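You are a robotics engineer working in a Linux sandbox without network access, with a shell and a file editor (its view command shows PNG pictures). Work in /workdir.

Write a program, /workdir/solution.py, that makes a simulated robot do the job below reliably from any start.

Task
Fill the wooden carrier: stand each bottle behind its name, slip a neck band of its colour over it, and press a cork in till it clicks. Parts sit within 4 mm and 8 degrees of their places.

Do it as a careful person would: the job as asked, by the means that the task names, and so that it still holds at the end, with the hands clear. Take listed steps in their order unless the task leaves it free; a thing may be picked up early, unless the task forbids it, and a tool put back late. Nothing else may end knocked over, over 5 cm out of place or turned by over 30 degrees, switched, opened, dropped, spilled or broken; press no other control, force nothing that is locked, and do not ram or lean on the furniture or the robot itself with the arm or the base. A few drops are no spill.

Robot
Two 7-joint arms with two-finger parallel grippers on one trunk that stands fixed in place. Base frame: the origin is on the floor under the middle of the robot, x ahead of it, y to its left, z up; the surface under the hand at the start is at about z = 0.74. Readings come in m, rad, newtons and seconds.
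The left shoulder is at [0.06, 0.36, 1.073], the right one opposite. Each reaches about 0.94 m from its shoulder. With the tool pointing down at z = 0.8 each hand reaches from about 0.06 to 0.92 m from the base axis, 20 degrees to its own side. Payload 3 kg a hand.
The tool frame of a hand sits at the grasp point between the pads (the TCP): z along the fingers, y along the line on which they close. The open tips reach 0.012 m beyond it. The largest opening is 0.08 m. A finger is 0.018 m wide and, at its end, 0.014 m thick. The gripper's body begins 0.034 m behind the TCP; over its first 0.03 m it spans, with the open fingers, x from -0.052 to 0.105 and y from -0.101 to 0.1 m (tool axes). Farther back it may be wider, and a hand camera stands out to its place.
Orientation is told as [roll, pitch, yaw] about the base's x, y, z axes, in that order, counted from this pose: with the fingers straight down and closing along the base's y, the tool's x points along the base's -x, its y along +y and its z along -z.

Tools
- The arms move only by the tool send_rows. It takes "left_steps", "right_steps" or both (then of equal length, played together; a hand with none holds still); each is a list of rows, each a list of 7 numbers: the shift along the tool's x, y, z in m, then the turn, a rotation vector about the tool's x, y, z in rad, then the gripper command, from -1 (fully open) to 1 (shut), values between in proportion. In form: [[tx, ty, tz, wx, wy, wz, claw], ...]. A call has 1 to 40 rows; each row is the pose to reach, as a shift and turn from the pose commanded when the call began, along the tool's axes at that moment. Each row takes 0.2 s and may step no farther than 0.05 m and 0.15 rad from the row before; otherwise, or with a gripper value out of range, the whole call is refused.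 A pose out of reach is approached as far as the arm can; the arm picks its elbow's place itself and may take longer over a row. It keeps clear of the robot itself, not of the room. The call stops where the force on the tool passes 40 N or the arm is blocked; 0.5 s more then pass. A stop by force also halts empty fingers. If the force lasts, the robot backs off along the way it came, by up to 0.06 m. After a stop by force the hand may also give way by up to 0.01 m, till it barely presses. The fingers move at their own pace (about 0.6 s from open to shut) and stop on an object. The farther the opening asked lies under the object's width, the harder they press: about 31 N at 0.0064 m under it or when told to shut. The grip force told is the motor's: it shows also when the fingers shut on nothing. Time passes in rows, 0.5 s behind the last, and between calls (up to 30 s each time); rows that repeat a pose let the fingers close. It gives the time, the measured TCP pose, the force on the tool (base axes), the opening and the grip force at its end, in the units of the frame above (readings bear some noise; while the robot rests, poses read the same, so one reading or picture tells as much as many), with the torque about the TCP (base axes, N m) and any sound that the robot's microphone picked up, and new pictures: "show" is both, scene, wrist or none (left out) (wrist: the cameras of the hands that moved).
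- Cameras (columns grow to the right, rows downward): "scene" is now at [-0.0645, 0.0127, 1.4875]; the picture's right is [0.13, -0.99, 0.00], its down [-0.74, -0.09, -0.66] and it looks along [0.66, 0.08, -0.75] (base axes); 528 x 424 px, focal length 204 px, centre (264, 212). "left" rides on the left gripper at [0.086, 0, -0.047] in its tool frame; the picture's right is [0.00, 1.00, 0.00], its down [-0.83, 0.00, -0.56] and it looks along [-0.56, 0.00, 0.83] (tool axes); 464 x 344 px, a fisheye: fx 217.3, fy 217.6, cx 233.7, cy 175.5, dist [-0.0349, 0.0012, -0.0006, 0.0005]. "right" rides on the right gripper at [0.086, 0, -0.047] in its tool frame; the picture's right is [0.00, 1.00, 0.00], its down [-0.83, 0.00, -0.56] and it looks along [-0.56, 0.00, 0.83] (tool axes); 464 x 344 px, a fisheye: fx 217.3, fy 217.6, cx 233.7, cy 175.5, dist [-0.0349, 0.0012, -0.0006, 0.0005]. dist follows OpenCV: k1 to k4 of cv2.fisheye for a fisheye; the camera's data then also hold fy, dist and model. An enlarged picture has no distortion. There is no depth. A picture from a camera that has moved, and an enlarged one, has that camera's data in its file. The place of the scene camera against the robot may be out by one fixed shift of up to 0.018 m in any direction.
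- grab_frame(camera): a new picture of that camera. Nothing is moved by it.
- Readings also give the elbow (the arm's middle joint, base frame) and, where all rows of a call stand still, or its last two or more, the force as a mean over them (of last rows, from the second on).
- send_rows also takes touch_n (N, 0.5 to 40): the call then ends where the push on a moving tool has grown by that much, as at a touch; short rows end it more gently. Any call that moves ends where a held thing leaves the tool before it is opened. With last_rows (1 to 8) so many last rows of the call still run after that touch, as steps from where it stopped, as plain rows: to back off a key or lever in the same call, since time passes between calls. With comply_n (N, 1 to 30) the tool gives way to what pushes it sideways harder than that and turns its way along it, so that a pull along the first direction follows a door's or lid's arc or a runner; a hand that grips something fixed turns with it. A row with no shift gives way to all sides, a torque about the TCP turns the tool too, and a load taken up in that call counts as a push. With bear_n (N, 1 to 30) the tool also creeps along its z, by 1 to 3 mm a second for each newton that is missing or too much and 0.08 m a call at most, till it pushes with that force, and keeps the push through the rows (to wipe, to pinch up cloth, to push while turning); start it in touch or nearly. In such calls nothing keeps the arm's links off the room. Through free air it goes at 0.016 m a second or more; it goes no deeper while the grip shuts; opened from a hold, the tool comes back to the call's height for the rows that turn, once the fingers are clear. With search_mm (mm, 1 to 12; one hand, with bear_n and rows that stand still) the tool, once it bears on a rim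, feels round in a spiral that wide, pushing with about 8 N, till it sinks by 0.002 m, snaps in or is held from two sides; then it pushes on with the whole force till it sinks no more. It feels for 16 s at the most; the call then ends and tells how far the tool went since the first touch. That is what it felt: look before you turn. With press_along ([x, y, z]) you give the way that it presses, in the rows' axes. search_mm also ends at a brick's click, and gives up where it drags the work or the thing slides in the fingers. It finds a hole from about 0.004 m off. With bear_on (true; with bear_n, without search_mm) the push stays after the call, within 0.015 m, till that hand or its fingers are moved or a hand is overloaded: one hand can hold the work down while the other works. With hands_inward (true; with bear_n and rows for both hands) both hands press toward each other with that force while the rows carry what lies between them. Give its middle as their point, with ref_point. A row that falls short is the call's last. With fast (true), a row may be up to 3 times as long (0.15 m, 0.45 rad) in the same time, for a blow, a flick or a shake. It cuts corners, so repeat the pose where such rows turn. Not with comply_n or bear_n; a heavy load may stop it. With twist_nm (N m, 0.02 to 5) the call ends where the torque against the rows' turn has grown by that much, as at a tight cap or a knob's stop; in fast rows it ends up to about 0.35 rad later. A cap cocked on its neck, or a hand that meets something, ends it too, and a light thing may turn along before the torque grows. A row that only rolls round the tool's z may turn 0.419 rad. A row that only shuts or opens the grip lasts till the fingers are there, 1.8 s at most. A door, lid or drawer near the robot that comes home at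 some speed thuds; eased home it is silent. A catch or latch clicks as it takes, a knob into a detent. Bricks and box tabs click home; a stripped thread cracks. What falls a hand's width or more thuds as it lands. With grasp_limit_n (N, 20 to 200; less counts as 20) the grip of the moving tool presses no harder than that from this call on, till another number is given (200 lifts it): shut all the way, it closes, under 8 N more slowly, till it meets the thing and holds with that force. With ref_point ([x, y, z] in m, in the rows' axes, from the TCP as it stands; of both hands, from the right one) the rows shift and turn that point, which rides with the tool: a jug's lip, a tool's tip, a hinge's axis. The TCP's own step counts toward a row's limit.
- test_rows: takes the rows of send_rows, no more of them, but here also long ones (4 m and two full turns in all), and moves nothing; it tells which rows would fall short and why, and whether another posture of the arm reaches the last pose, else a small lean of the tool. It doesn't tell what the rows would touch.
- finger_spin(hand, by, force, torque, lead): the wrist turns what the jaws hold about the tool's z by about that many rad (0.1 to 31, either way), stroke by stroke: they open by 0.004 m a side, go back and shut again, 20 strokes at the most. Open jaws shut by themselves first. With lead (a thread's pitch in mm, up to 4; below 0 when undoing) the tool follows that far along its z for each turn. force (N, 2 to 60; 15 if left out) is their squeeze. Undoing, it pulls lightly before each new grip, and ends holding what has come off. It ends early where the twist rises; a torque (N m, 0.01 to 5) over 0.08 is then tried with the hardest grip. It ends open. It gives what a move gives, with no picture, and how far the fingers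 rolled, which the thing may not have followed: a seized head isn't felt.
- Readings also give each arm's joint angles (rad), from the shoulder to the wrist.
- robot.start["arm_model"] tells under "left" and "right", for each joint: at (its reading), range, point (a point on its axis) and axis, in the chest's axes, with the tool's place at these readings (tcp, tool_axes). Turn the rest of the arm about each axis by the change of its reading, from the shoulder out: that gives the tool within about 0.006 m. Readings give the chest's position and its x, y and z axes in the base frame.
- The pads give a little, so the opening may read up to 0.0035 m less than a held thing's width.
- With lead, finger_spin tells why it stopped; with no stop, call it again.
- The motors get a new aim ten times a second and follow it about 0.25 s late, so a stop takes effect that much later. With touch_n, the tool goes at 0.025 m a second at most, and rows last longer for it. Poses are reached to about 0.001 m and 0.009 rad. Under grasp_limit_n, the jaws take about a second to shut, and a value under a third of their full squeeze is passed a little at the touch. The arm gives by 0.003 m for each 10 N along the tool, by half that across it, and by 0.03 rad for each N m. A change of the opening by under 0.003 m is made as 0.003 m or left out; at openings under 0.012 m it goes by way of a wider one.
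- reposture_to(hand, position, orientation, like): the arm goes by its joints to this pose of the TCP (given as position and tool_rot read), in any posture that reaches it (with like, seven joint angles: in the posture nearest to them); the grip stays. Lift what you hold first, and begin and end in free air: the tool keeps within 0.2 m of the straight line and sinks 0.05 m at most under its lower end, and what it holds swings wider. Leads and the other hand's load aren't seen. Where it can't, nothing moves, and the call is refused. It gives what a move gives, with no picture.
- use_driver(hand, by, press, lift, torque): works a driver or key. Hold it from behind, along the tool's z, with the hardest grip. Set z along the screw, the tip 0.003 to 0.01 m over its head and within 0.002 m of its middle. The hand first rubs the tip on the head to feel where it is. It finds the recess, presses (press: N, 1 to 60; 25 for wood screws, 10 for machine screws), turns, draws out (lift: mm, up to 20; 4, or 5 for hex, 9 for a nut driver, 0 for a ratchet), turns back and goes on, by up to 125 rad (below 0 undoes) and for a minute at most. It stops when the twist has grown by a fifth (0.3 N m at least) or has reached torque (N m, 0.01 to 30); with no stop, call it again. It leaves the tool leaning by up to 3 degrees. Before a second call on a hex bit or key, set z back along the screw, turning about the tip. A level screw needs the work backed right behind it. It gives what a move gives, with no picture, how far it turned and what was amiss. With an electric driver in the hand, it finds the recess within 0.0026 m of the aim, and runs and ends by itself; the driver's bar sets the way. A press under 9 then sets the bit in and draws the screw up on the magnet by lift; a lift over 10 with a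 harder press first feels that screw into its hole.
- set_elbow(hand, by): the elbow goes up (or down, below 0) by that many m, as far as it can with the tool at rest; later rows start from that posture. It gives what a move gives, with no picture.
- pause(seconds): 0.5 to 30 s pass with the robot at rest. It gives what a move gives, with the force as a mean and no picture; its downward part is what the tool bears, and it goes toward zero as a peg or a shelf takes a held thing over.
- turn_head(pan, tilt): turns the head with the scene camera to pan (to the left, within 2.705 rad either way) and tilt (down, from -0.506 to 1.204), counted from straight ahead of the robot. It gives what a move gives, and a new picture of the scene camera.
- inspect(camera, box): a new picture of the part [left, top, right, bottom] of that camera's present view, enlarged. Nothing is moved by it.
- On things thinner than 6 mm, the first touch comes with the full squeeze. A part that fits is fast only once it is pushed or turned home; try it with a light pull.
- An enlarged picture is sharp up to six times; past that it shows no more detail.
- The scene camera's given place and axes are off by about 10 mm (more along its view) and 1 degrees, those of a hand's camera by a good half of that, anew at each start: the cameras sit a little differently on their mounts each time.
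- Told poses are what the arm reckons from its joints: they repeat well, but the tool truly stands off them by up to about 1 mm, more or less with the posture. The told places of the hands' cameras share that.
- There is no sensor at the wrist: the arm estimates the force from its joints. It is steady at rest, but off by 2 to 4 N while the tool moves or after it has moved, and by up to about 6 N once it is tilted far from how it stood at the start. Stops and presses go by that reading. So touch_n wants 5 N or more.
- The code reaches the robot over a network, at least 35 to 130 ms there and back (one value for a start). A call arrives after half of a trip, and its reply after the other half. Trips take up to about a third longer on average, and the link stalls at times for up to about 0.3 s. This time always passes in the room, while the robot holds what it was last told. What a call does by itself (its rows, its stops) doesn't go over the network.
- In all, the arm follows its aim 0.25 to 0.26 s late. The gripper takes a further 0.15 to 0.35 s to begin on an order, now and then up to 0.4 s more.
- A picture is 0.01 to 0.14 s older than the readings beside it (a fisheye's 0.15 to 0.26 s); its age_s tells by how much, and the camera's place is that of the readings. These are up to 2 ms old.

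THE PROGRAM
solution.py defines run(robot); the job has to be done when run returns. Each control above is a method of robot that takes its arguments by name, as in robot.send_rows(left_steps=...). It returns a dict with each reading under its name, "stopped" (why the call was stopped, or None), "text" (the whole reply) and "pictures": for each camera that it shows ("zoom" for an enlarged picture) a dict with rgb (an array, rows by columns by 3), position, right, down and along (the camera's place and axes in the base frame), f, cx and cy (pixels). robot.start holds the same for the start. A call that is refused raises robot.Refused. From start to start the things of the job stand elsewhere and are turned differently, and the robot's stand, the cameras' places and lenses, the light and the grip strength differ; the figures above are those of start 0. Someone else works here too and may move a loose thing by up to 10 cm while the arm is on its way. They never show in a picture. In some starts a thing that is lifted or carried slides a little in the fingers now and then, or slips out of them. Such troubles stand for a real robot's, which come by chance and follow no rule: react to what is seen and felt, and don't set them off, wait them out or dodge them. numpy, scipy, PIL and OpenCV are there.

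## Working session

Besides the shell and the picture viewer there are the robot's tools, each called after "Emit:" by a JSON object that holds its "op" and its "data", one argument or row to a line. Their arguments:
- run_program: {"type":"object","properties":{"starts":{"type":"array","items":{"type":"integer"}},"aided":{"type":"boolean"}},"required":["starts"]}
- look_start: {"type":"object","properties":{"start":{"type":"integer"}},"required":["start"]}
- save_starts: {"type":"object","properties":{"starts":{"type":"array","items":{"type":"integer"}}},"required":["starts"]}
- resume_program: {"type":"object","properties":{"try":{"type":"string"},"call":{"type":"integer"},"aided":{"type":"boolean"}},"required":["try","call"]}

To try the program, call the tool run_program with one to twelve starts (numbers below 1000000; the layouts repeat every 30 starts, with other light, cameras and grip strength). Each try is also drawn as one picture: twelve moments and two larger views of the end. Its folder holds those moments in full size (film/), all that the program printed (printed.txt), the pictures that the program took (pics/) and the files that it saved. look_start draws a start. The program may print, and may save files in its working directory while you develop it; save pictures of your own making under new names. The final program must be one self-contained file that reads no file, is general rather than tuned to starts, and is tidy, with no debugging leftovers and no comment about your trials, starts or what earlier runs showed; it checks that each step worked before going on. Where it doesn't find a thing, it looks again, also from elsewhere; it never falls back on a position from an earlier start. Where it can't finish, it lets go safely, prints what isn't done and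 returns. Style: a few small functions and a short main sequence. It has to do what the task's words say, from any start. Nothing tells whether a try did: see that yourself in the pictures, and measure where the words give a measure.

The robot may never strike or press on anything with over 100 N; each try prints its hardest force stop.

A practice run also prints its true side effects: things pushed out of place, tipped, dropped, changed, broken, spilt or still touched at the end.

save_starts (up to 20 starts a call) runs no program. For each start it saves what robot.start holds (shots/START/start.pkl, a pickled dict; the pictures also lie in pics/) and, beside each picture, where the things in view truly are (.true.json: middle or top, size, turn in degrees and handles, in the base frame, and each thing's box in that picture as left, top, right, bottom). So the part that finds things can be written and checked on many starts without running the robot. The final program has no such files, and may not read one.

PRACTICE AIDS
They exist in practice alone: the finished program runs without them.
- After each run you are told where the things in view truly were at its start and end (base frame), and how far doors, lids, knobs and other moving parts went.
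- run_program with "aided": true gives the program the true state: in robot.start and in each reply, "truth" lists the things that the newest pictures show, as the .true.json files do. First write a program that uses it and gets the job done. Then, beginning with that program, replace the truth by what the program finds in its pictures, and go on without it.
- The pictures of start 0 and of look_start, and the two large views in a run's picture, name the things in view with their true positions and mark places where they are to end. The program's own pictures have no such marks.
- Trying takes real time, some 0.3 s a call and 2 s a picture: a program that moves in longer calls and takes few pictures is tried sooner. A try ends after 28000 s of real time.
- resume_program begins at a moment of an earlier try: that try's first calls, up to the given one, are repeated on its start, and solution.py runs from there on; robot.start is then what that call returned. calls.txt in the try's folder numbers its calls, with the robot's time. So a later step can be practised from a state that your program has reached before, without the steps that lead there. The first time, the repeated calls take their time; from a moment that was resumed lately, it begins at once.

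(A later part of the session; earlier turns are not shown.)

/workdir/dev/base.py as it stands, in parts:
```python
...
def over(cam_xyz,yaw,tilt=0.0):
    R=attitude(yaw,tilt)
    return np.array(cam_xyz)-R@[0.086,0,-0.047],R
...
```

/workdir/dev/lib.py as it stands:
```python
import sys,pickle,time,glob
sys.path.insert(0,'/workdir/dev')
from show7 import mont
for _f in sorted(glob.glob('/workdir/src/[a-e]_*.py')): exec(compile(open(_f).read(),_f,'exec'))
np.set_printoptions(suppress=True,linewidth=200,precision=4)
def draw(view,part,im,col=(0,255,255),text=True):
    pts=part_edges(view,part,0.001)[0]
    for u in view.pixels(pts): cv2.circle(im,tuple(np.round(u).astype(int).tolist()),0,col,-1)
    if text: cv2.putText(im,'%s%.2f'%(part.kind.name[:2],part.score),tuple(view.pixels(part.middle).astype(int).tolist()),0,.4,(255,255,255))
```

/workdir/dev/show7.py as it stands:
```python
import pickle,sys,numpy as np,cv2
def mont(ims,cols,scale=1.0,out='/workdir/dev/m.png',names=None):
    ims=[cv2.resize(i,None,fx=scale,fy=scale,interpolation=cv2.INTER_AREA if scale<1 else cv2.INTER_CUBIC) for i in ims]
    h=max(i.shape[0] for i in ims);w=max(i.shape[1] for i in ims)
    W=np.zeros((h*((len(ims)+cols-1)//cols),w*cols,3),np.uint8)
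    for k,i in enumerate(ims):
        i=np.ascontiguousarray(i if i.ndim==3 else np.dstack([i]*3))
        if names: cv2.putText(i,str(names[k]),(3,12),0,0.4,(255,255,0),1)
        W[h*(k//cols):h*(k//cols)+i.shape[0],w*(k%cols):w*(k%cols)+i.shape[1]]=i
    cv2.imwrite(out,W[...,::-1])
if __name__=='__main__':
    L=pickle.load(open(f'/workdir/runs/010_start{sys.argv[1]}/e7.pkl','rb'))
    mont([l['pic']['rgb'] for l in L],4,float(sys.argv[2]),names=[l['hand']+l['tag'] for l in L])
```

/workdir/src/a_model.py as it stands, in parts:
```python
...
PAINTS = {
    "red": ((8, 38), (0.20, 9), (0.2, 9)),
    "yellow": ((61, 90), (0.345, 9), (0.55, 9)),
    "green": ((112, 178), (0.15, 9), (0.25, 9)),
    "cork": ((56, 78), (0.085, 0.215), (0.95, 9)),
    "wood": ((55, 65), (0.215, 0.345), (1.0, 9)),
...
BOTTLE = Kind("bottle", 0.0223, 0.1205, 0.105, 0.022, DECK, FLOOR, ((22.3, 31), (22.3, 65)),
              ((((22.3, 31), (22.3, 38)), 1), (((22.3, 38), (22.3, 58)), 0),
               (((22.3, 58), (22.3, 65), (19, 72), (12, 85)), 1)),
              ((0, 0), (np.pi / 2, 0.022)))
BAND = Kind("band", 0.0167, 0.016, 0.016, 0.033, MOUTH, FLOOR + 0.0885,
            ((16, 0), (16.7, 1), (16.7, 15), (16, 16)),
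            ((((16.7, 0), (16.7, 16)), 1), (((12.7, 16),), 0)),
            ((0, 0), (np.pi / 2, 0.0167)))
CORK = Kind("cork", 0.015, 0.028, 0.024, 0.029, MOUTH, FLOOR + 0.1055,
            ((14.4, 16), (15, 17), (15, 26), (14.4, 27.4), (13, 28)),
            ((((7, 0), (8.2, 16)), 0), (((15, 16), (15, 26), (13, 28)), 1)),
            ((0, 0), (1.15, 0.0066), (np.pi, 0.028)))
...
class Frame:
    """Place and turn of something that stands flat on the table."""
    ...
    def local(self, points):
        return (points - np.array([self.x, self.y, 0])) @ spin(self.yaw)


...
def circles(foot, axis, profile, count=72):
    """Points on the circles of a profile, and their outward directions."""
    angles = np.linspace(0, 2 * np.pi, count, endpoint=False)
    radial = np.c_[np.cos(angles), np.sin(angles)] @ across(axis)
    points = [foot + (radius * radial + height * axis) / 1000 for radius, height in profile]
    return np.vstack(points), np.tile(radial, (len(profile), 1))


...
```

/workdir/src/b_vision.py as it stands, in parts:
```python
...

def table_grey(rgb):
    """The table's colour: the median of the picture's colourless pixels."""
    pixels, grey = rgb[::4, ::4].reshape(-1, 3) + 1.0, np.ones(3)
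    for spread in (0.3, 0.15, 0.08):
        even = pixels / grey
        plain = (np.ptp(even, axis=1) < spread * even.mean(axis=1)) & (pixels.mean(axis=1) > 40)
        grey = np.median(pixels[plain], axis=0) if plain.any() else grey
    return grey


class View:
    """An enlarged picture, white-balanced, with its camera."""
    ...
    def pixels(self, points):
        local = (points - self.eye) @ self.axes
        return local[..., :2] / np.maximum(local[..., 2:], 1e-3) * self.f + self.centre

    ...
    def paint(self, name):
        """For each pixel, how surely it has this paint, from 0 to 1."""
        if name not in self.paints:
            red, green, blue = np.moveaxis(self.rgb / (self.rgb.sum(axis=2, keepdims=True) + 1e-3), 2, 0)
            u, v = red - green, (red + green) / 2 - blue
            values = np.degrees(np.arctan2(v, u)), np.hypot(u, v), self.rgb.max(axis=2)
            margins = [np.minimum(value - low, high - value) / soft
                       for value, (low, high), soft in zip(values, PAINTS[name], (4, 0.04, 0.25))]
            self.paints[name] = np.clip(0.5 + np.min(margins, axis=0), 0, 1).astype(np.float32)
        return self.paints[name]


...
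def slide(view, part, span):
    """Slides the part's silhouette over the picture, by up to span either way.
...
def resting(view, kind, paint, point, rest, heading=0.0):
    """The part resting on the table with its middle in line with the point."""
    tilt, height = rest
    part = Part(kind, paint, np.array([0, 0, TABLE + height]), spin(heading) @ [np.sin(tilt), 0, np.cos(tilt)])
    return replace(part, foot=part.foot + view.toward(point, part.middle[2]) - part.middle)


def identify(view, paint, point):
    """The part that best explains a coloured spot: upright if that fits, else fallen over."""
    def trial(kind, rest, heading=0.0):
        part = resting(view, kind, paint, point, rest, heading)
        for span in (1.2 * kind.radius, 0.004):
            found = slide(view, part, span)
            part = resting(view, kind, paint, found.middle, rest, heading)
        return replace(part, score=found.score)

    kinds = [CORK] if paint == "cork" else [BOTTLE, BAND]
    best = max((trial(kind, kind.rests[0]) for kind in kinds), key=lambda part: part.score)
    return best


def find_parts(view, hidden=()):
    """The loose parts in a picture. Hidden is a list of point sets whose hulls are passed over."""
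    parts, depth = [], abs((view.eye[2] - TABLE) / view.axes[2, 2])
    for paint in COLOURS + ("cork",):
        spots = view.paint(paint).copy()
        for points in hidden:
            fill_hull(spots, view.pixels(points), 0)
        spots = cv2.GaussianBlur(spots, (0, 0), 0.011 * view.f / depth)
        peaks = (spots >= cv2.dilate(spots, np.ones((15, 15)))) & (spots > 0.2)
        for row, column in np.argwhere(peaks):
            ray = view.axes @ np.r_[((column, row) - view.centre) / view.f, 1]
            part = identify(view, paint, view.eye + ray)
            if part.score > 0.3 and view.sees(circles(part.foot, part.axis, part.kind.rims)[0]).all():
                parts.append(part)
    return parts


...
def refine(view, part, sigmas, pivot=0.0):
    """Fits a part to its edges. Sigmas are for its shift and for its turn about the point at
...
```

View /workdir/dev/m.png

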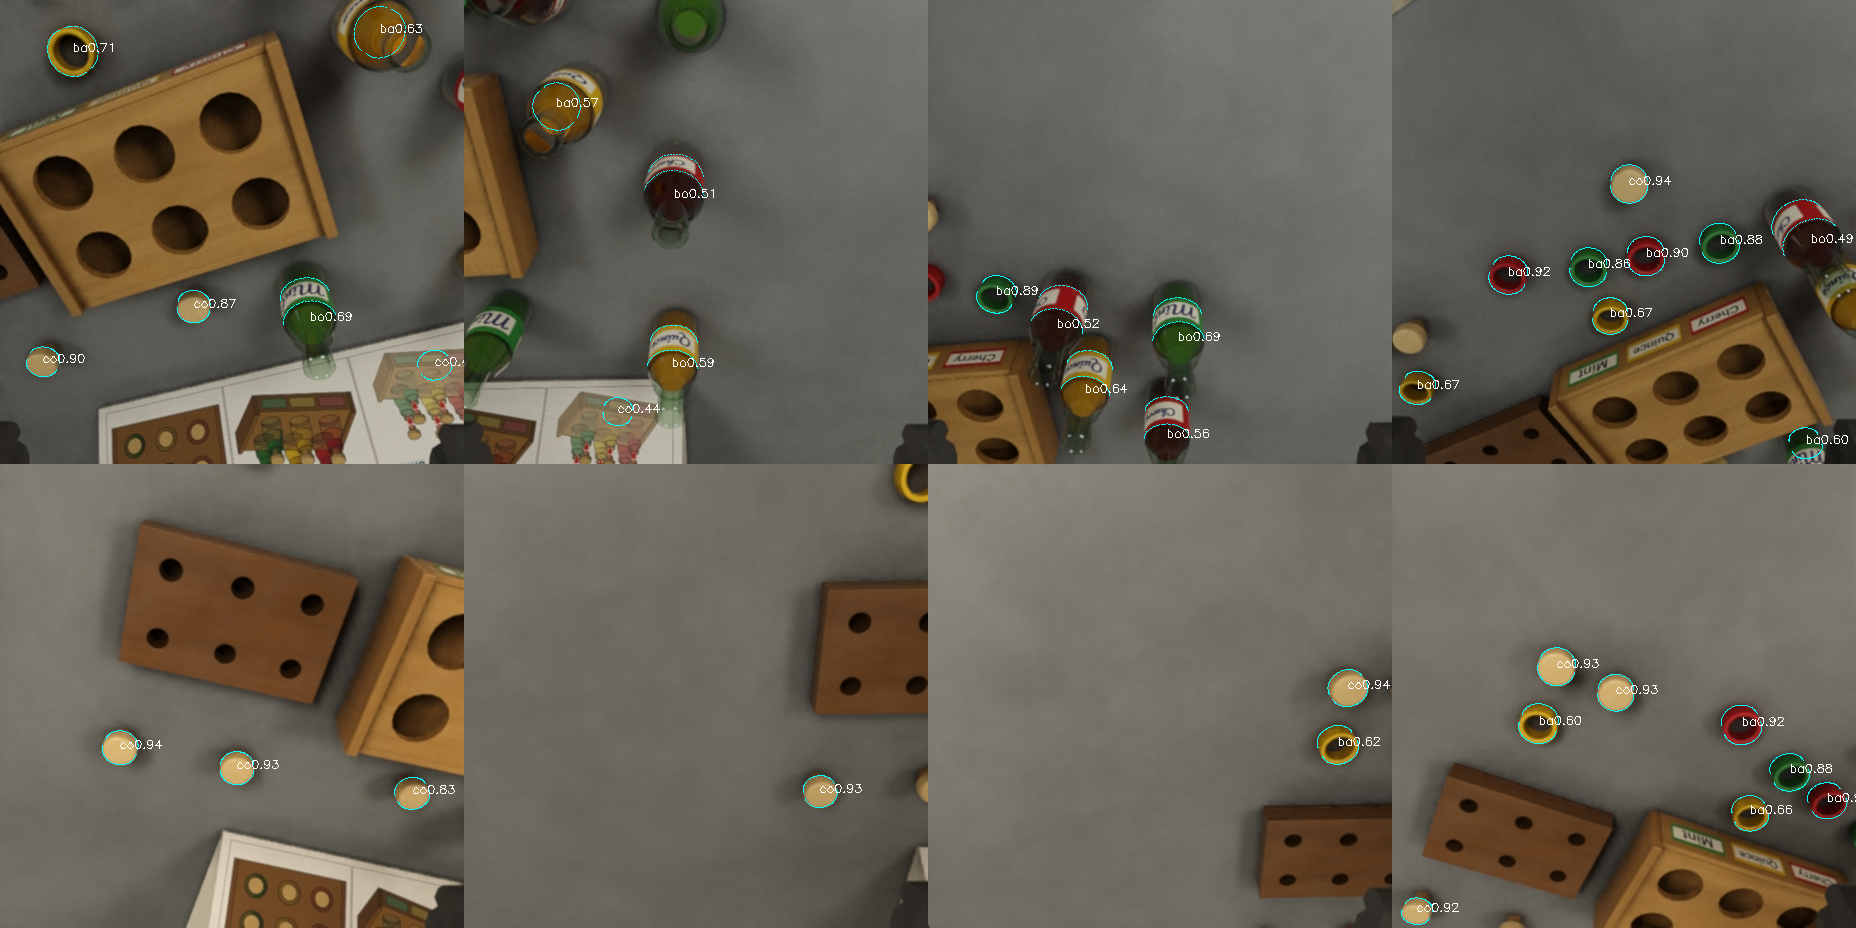

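```bash
cat > /workdir/dev/v3.py <<'E'
from lib import *
ims=[]
for s,idx in ((7,0),(7,1),(11,1),(2,1),(14,1),(5,2)):
    L=pickle.load(open(f'/workdir/runs/010_start{s}/e7.pkl','rb'))
    G,M,c,r,k,T=pickle.load(open(f'/workdir/dev/cal{s}.pkl','rb'))
    v=[View(l['pic'],G[l['hand']],M[l['hand']]) for l in L if l['tag']=='tile'][idx]
    ims.append(v.picture['rgb'])
    m=v.paint('red')[...,None]*[255,0,0]+v.paint('yellow')[...,None]*[255,255,0]+v.paint('green')[...,None]*[0,255,0]+v.paint('cork')[...,None]*[0,160,255]+v.paint('wood')[...,None]*[110,70,30]
    m=np.clip(m,0,255).astype(np.uint8)
    for kk in T:
        if 'bottle' in kk[0]:
            f=np.r_[kk[1][:2],TABLE]
            for prof,w in BOTTLE.patches:
                cv2.polylines(m,[cv2.convexHull(np.round(v.pixels(circles(f,UP,prof)[0])).astype(np.int32))],True,(255,255,255))
    ims.append(m)
mont(ims,4,1.0)
E
cd /workdir/dev; python3 v3.py
```

```text
(no output)
```

View /workdir/dev/m.png

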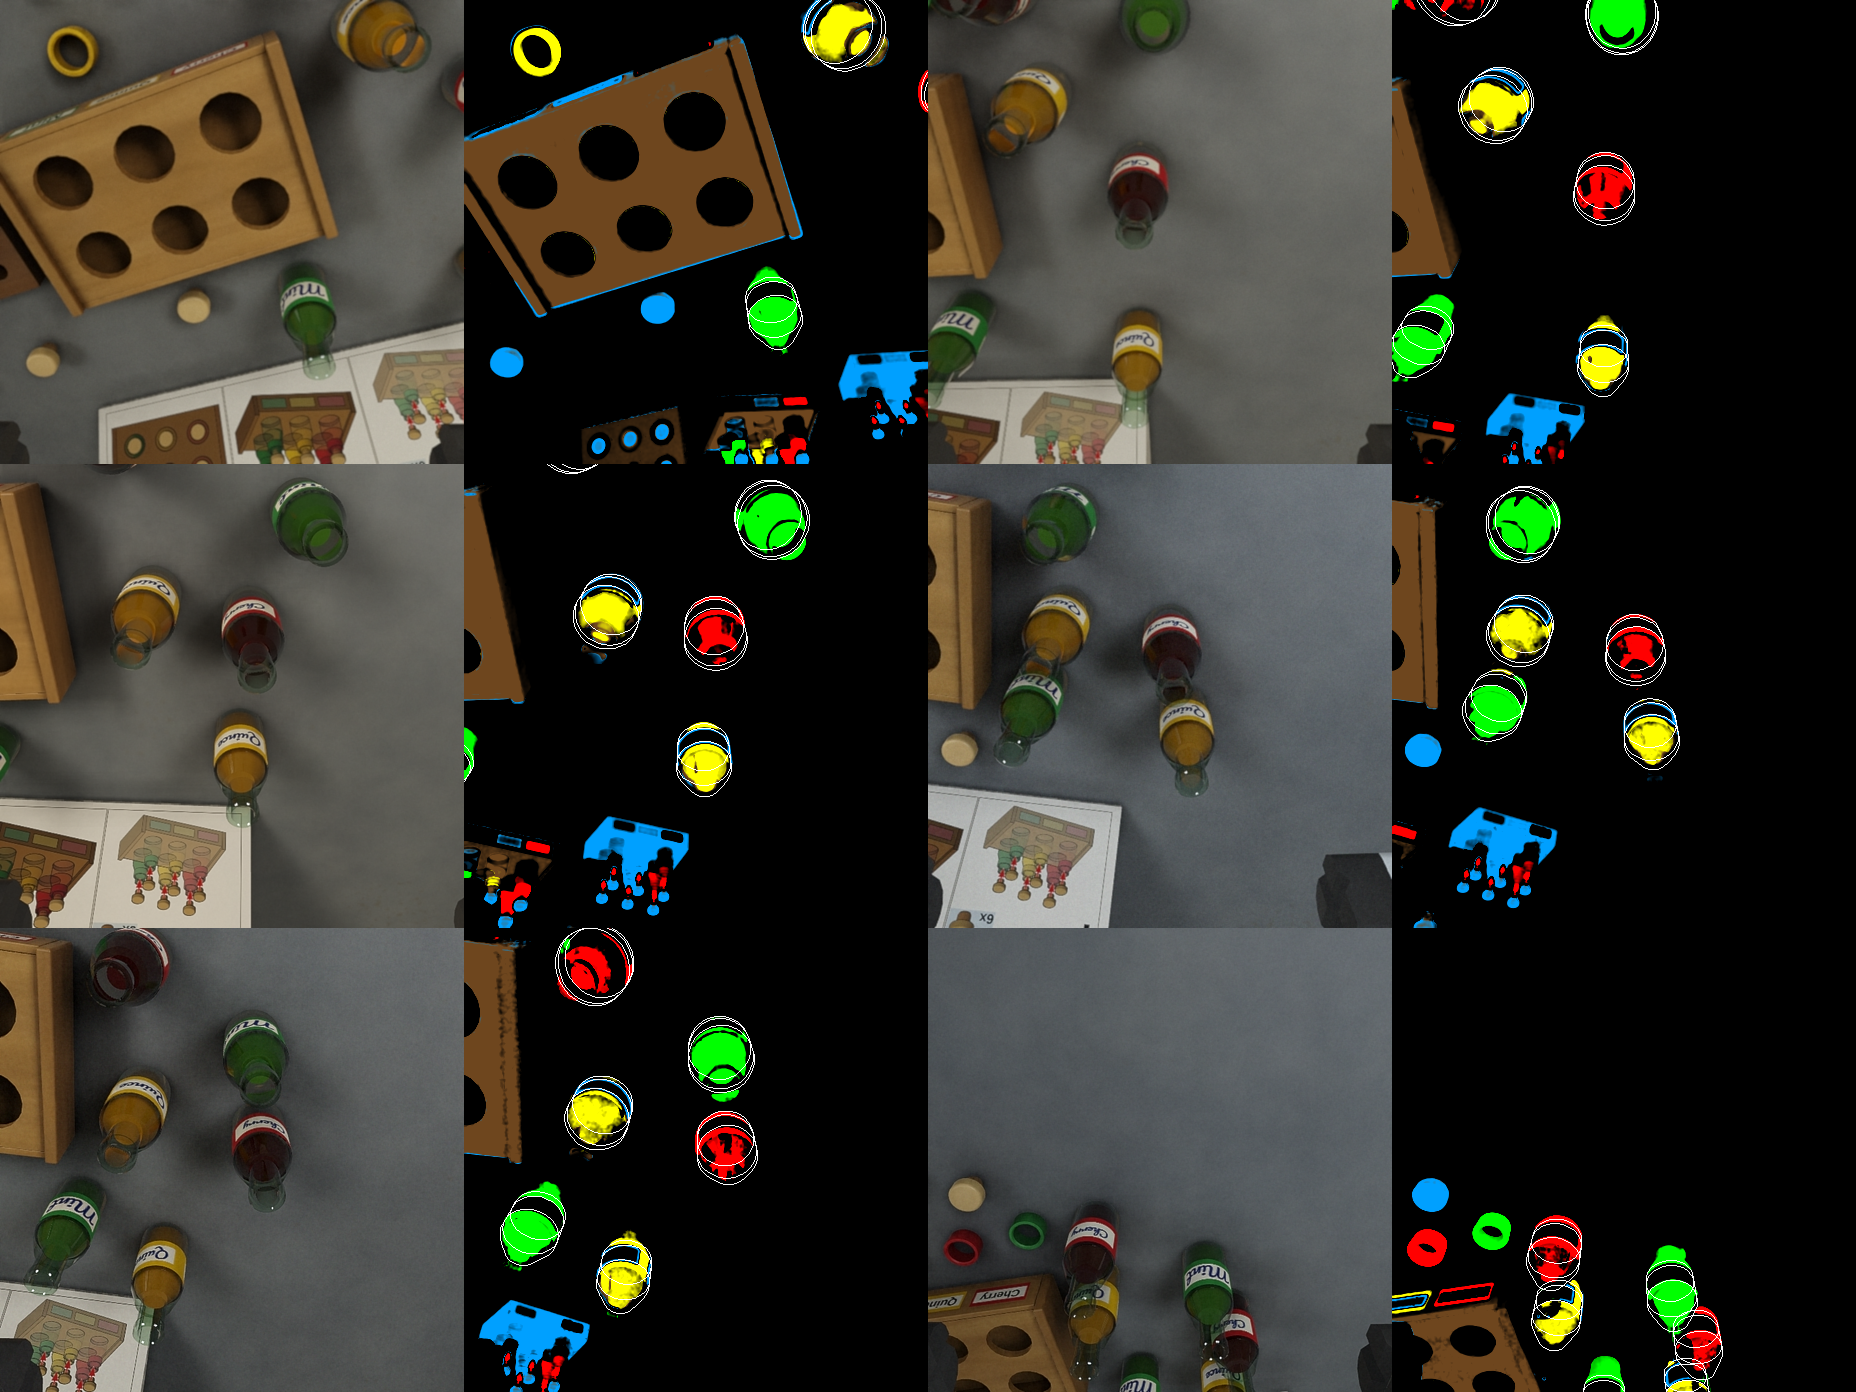

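```bash
cd /workdir/src; python3 - <<'E'
import re
s=open('a_model.py').read()
s=s.replace('"yellow": ((61, 90), (0.345, 9), (0.55, 9))','"yellow": ((63, 95), (0.23, 9), (0.4, 9))')
s=s.replace('"red": ((8, 38), (0.20, 9), (0.2, 9))','"red": ((8, 40), (0.15, 9), (0.15, 9))')
s=s.replace('"cork": ((56, 78)','"cork": ((56, 72)')
s=s.replace('''              ((((22.3, 31), (22.3, 38)), 1), (((22.3, 38), (22.3, 58)), 0),
               (((22.3, 58), (22.3, 65), (19, 72), (12, 85)), 1)),''','''              ((((19, 3), (19, 31)), 0), (((22.3, 31), (22.3, 38)), 1), (((22.3, 38), (22.3, 58)), 0),
               (((22.3, 58), (22.3, 65)), 1), (((22.3, 65), (11, 95)), 0), (((17, 65), (17, 72), (9, 85)), 1)),''')
open('a_model.py','w').write(s)
s=open('b_vision.py').read()
s=s.replace("(4, 0.04, 0.25)","(3, 0.04, 0.25)")
old=s[s.index("def identify"):s.index("def find_parts")]
new='''def identify(view, paint, point):
    """The part that best explains a coloured spot: upright if that fits, else fallen over."""
    def trial(kind, rest, heading=0.0):
        found = slide(view, resting(view, kind, paint, point, rest, heading), 1.2 * kind.radius)
        return replace(resting(view, kind, paint, found.middle, rest, heading), score=found.score)

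    def proof(part):
        fitted = refine(view, part, ON_TABLE if part.axis[2] ** 2 > 0.9 else ROLLING)
        return replace(fitted, score=np.sqrt(max(slide(view, fitted, 0).score, 0) * fitted.score))

    kinds = [CORK] if paint == "cork" else [BOTTLE, BAND]
    return max((proof(trial(kind, kind.rests[0])) for kind in kinds), key=lambda part: part.score)


'''
s=s.replace(old,new)
s=s.replace('def table_grey','''# How far a fit may shift (x, y, z) and turn (about x, y, z) a part.
ON_TABLE = (0.005, 0.005, 1e-6, 1e-6, 1e-6, 1e-6)
ROLLING = (0.005, 0.005, 1e-6, 1e-6, 1e-6, 0.1)


def table_grey''',1)
open('b_vision.py','w').write(s)
E
cat > /workdir/dev/v2.py <<'E'
from lib import *
ims=[]
for s in map(int,sys.argv[1:]):
    L=pickle.load(open(f'/workdir/runs/010_start{s}/e7.pkl','rb'))
    G,M,c,r,k,T=pickle.load(open(f'/workdir/dev/cal{s}.pkl','rb'))
    c,r,k=Frame(*c),Frame(*r),Frame(*k)
    V=[View(l['pic'],G[l['hand']],M[l['hand']]) for l in L if l['tag']=='tile']
    out=[];t0=time.time()
    for v in V:
        for p in find_parts(v):
            a=k.local(p.foot)
            if a[0]>0 and abs(a[1])<.23: continue
            for o in out:
                if o[0].paint==p.paint and o[0].kind is p.kind and np.linalg.norm(o[0].foot-p.foot)<.02: o.append(p);break
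            else: out.append([p])
    print(s,round(time.time()-t0,1))
    for kind in (BOTTLE,BAND,CORK):
        line=[]
        for o in out:
            p=max(o,key=lambda p:p.score)
            if p.kind is not kind: continue
            d,kk=min((np.hypot(*(p.foot[:2]-kk[1][:2])),kk) for kk in T if p.kind.name in kk[0])
            line.append('%s%s%s'%(p.paint[0],[int(100*q.score) for q in o],'e%.1f'%(d*1e3) if d<.02 else (p.foot[:2]*1e3).round()))
        print('  ',kind.name,len(line),*line)
E
cd /workdir/dev; python3 v2.py 1 2 5 7 8 11 13 14
```

```text
1 1.1
   bottle 6 y[35, 73]e0.4 r[43, 67]e1.2 y[72]e0.5 g[73]e0.4 r[64, 67]e0.6 g[70]e0.3
   band 8 y[81, 92, 86]e0.7 y[30][624. 265.] g[45][739. 295.] r[92, 81]e0.5 r[91, 85]e0.5 g[93]e0.7 g[90, 76]e1.0 y[95, 92]e0.6
   cork 6 c[83, 52][796. 152.] c[87, 93, 81]e1.1 c[94, 83][410.  40.] c[89, 82, 90, 95]e1.7 c[88, 89, 96]e1.1 c[82][ 452. -107.]
2 1.1
   bottle 6 y[61, 62]e0.8 g[68, 58]e0.5 r[46, 75]e1.2 y[63]e0.5 g[45, 69, 62]e0.5 r[72, 73]e1.0
   band 9 g[39][575. 396.] y[38][662. 368.] r[94, 94]e0.7 r[74, 87, 82, 85]e0.5 y[93, 82]e0.8 y[35][701. 394.] g[91, 68]e0.1 g[90, 82]e1.1 y[90, 90, 94, 94]e0.4
   cork 6 c[93, 91][787. 293.] c[87, 87]e2.2 c[92, 83]e1.4 c[89, 80][418.  63.] c[88, 83, 81]e0.6 c[87, 89][770. -70.]
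5 1.2
   bottle 7 g[71, 77]e1.9 r[45, 55]e2.1 y[57]e1.3 g[50, 79]e2.0 r[77]e1.9 y[57]e2.2 g[38][668. 264.]
   band 8 y[83, 83, 93, 95]e3.4 y[32][694. 151.] r[94, 94]e3.0 g[93, 92]e2.8 g[46][827. 170.] r[95, 87]e1.2 y[91, 91]e1.1 g[80, 90]e2.2
   cork 6 c[75, 85]e3.0 c[81, 77]e2.2 c[80][534.   0.] c[78, 96][ 534. -146.] c[86, 94, 94]e2.6 c[95, 89][ 584. -355.]
7 1.1
   bottle 6 g[67]e1.6 r[43, 69]e1.7 y[74]e1.8 r[68, 73, 71]e2.2 y[83]e1.3 g[70]e1.8
   band 8 y[88, 88, 87]e1.6 y[36][696. 210.] g[82, 92]e2.0 r[94, 91]e1.9 r[91, 92]e1.0 y[93, 94, 92]e0.7 g[91, 76]e1.6 g[35][897. 126.]
   cork 6 c[79, 73]e1.9 c[88, 95][ 881. -144.] c[87][511. 108.] c[96, 94, 78]e1.0 c[93, 94]e0.2 c[96][ 549. -154.]
8 1.2
   bottle 6 r[44, 69]e2.2 r[48]e11.3 y[66]e1.5 y[77]e2.2 g[41, 78]e1.8 g[78]e3.0
   band 6 g[82, 92]e1.9 r[95, 84]e2.6 r[96, 84, 85]e3.6 y[91, 95]e0.9 g[80, 89]e1.1 y[94, 92]e0.3
   cork 6 c[82, 76]e3.1 c[80, 80][876. -42.] c[88, 75]e2.5 c[88, 86][526.  22.] c[81, 84, 78][ 844. -156.] c[82, 91, 94]e1.7
11 1.2
   bottle 6 g[70]e1.0 r[48, 79]e0.8 y[71]e1.0 g[39, 76]e0.6 r[74, 74]e0.9 y[80]e0.3
   band 8 y[34][715. 328.] g[83, 93]e0.5 g[33][621. 448.] r[94, 85]e0.7 r[94, 88]e0.5 y[94, 94]e0.4 y[83, 95, 95]e0.9 g[82, 83]e0.6
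   cork 6 c[86, 75]e1.4 c[83, 82, 70][833. -25.] c[35, 60, 47]e7.1 c[88, 81][ 559. -165.] c[79][392. -67.] c[82]e0.5
13 1.2
   bottle 6 y[64, 64, 81]e0.7 r[41, 63]e0.9 r[44, 71]e0.8 y[69]e1.3 g[66]e1.4 g[77]e1.3
   band 7 g[40][656. 311.] g[94, 91]e1.0 r[94, 83]e1.1 r[87, 95]e1.0 y[92, 91]e1.4 y[50, 87, 95, 95]e1.2 g[88, 87]e1.7
   cork 6 c[84, 93]e1.2 c[88, 82][532.  14.] c[93, 88, 94]e1.7 c[93, 91]e1.4 c[83][ 413. -119.] c[90][ 539. -172.]/workdir/src/b_vision.py:163: RuntimeWarning: Mean of empty slice.
  step = 0.6 * np.linalg.norm(points.mean(axis=0) - view.eye) / view.f
numpy/_core/_methods.py:136: RuntimeWarning: invalid value encountered in divide
  ret = um.true_divide(
Traceback (most recent call last):
  File "/workdir/dev/v2.py", line 10, in <module>
    for p in find_parts(v):
             ~~~~~~~~~~^^^
  File "/workdir/src/b_vision.py", line 152, in find_parts
    part = identify(view, paint, view.eye + ray)
  File "/workdir/src/b_vision.py", line 138, in identify
    return max((proof(trial(kind, kind.rests[0])) for kind in kinds), key=lambda part: part.score)
  File "/workdir/src/b_vision.py", line 138, in <genexpr>
    return max((proof(trial(kind, kind.rests[0])) for kind in kinds), key=lambda part: part.score)
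                ~~~~~^^^^^^^^^^^^^^^^^^^^^^^^^^^^
  File "/workdir/src/b_vision.py", line 134, in proof
    fitted = refine(view, part, ON_TABLE if part.axis[2] ** 2 > 0.9 else ROLLING)
  File "/workdir/src/b_vision.py", line 217, in refine
    points, normals, gaps, strength = part_edges(view, part, reach)
                                      ~~~~~~~~~~^^^^^^^^^^^^^^^^^^^
  File "/workdir/src/b_vision.py", line 187, in part_edges
    return (points, *edge_gaps(view, part.paint, points, tangents, outward[shown], reach))
                     ~~~~~~~~~^^^^^^^^^^^^^^^^^^^^^^^^^^^^^^^^^^^^^^^^^^^^^^^^^^^^^^^^^^^
  File "/workdir/src/b_vision.py", line 164, in edge_gaps
    count = int(reach / step) + 6
            ~~~^^^^^^^^^^^^^^
ValueError: cannot convert float NaN to integer
```

```bash
cd /workdir; python3 - <<'E'
import pickle,numpy as np
for s in range(0,20,3):
    d=pickle.load(open(f'shots/{s}/start.pkl','rb'))
    print(s,d['chest position'],d['left_position'],d['right_position'],d['left_tool_rot'],d['right_tool_rot'])
print(d.keys())
E
grep -n "heard\|snap" runs/009_start0/printed.txt | cut -c1-300 | head; grep -n "stop " runs/009_start0/printed.txt | tail -12 | cut -c1-260; sed -n 1,5p runs/009_start0/calls.txt | cut -c1-200
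```

```text
0 [0.0002, 0.0002, 1.0731] [0.6272, 0.297, 1.0601] [0.5166, -0.1932, 1.1025] [0.0, 0.002, 0.0] [0.0, 0.0, 0.0]
3 [-0.0, -0.0, 1.0731] [0.584, 0.3335, 1.0405] [0.6458, -0.2585, 1.0214] [0.0, 0.0, 0.0] [0.0, 0.0, -0.002]
6 [-0.0001, 0.0001, 1.073] [0.6439, 0.2498, 1.0753] [0.5061, -0.2874, 1.0738] [0.0, 0.0, 0.002] [0.0, 0.0, 0.0]
9 [0.0, -0.0, 1.0728] [0.4513, 0.3085, 1.0702] [0.5635, -0.1491, 1.0361] [0.0, 0.0, 0.0] [0.0, 0.001, 0.002]
12 [0.0001, -0.0, 1.0729] [0.4696, 0.2527, 1.0832] [0.4981, -0.2351, 1.0291] [0.002, 0.0, 0.002] [0.0, 0.002, -0.002]
15 [0.0, 0.0001, 1.0731] [0.6564, 0.2253, 1.002] [0.6161, -0.1957, 1.0498] [0.0, 0.0, 0.0] [0.0, 0.0, 0.0]
18 [-0.0, 0.0, 1.0731] [0.6003, 0.2483, 1.0516] [0.5315, -0.1536, 1.044] [0.0, 0.0, 0.0] [0.0, 0.0, 0.0]
dict_keys(['stopped', 'text', 'time_s', 'left_position', 'left_tool_rot', 'left_ft_force', 'left_wrist_torque', 'left_width', 'left_gripper_force', 'left_joint angles', 'left_elbow', 'right_position', 'right_tool_rot', 'right_ft_force', 'right_wrist_torque', 'right_width', 'right_gripper_force', 'right_joint angles', 'right_elbow', 'chest position', 'chest axes', 'head pan, tilt', 'pictures', 'arm_model'])
43:    >> ['heard: snap', "stopped in row 8 (left hand): the force on the tool changed by as much as was asked; the commanded pose now lies on the row's line, as far along as the tool got"] ['heard', 'truth']
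33:left t 49.7 p [0.4632 0.1433 0.7635] err mm [-0.2  0.1  0.3] rot [ 0.009  0.    -0.   ] F [-1.5, 0.9, 1.0] w 0.0282 g 31.7 stop 
34:left t 51.7 p [0.4626 0.1432 0.9298] err mm [-0.4  0.2 -0.2] rot [-0.004 -0.002  0.002] F [-0.7, 1.1, -0.7] w 0.0282 g 30.6 stop 
35:left t 54.6 p [0.6921 0.1587 0.9056] err mm [ 0.3 -0.3  0.6] rot [-0.004 -0.002 -0.   ] F [-0.4, -0.1, 0.3] w 0.0282 g 31.2 stop 
36:left t 58.3 p [0.6921 0.1588 0.8807] err mm [ 0.3 -0.2 18.7] rot [0.005 0.    0.   ] F [-1.5, 0.3, 2.2] w 0.0282 g 31.3 stop stopped in row 15 (left hand): the force on the tool changed by as muc
38:left t 59.9 p [0.6924 0.1587 0.8807] err mm [ 0.6 -0.3 18.7] rot [0.005 0.    0.002] F [-1.2, 0.4, 3.0] w 0.0282 g 31.3 stop stopped in row 5 (left hand): the force on the tool changed by as much
40:left t 61.8 p [0.6929 0.159  0.8805] err mm [ 1.1  0.  18.5] rot [-0.004  0.003  0.002] F [-1.9, 0.1, 4.0] w 0.0282 g 31.0 stop stopped in row 6 (left hand): the force on the tool changed by as much
42:left t 64.0 p [0.6925 0.1588 0.8797] err mm [ 0.7 -0.2 17.7] rot [ 0.005 -0.    -0.007] F [-0.6, -1.3, 3.1] w 0.0282 g 31.0 stop stopped in row 8 (left hand): the force on the tool changed by as much
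44:left t 66.6 p [0.6934 0.1587 0.8785] err mm [ 1.6 -0.3 16.5] rot [-0.004 -0.005  0.001] F [-0.6, 0.2, 2.1] w 0.0282 g 30.7 stop stopped in row 9 (left hand): the force on the tool changed by as much
46:left t 69.0 p [0.6932 0.1589 0.8781] err mm [ 1.4 -0.1 16.1] rot [-0.002 -0.009  0.003] F [-2.3, 2.7, 27.0] w 0.0282 g 30.9 stop 
48:left t 71.4 p [0.694  0.1593 0.8779] err mm [ 0.8  0.4 -0.2] rot [0. 0. 0.] F [-0.8, 0.9, 0.5] w 0.0502 g 0.1 stop 
49:left t 72.9 p [0.689  0.1588 0.9044] err mm [ -2.8  -0.2 -15.6] rot [ 0.002  0.014 -0.005] F [-1.9, -0.1, 0.1] w 0.0502 g 0.1 stop 
50:left t 75.6 p [0.6383 0.1583 0.938 ] err mm [ 0.1 -0.7  0.1] rot [0.005 0.004 0.007] F [-1.7, 0.7, 1.4] w 0.0502 g 0.1 stop 
1 1.6 s send_rows
2 3.4 s send_rows
3 4.7 s send_rows
4 6.5 s send_rows
5 9.9 s send_rows
```

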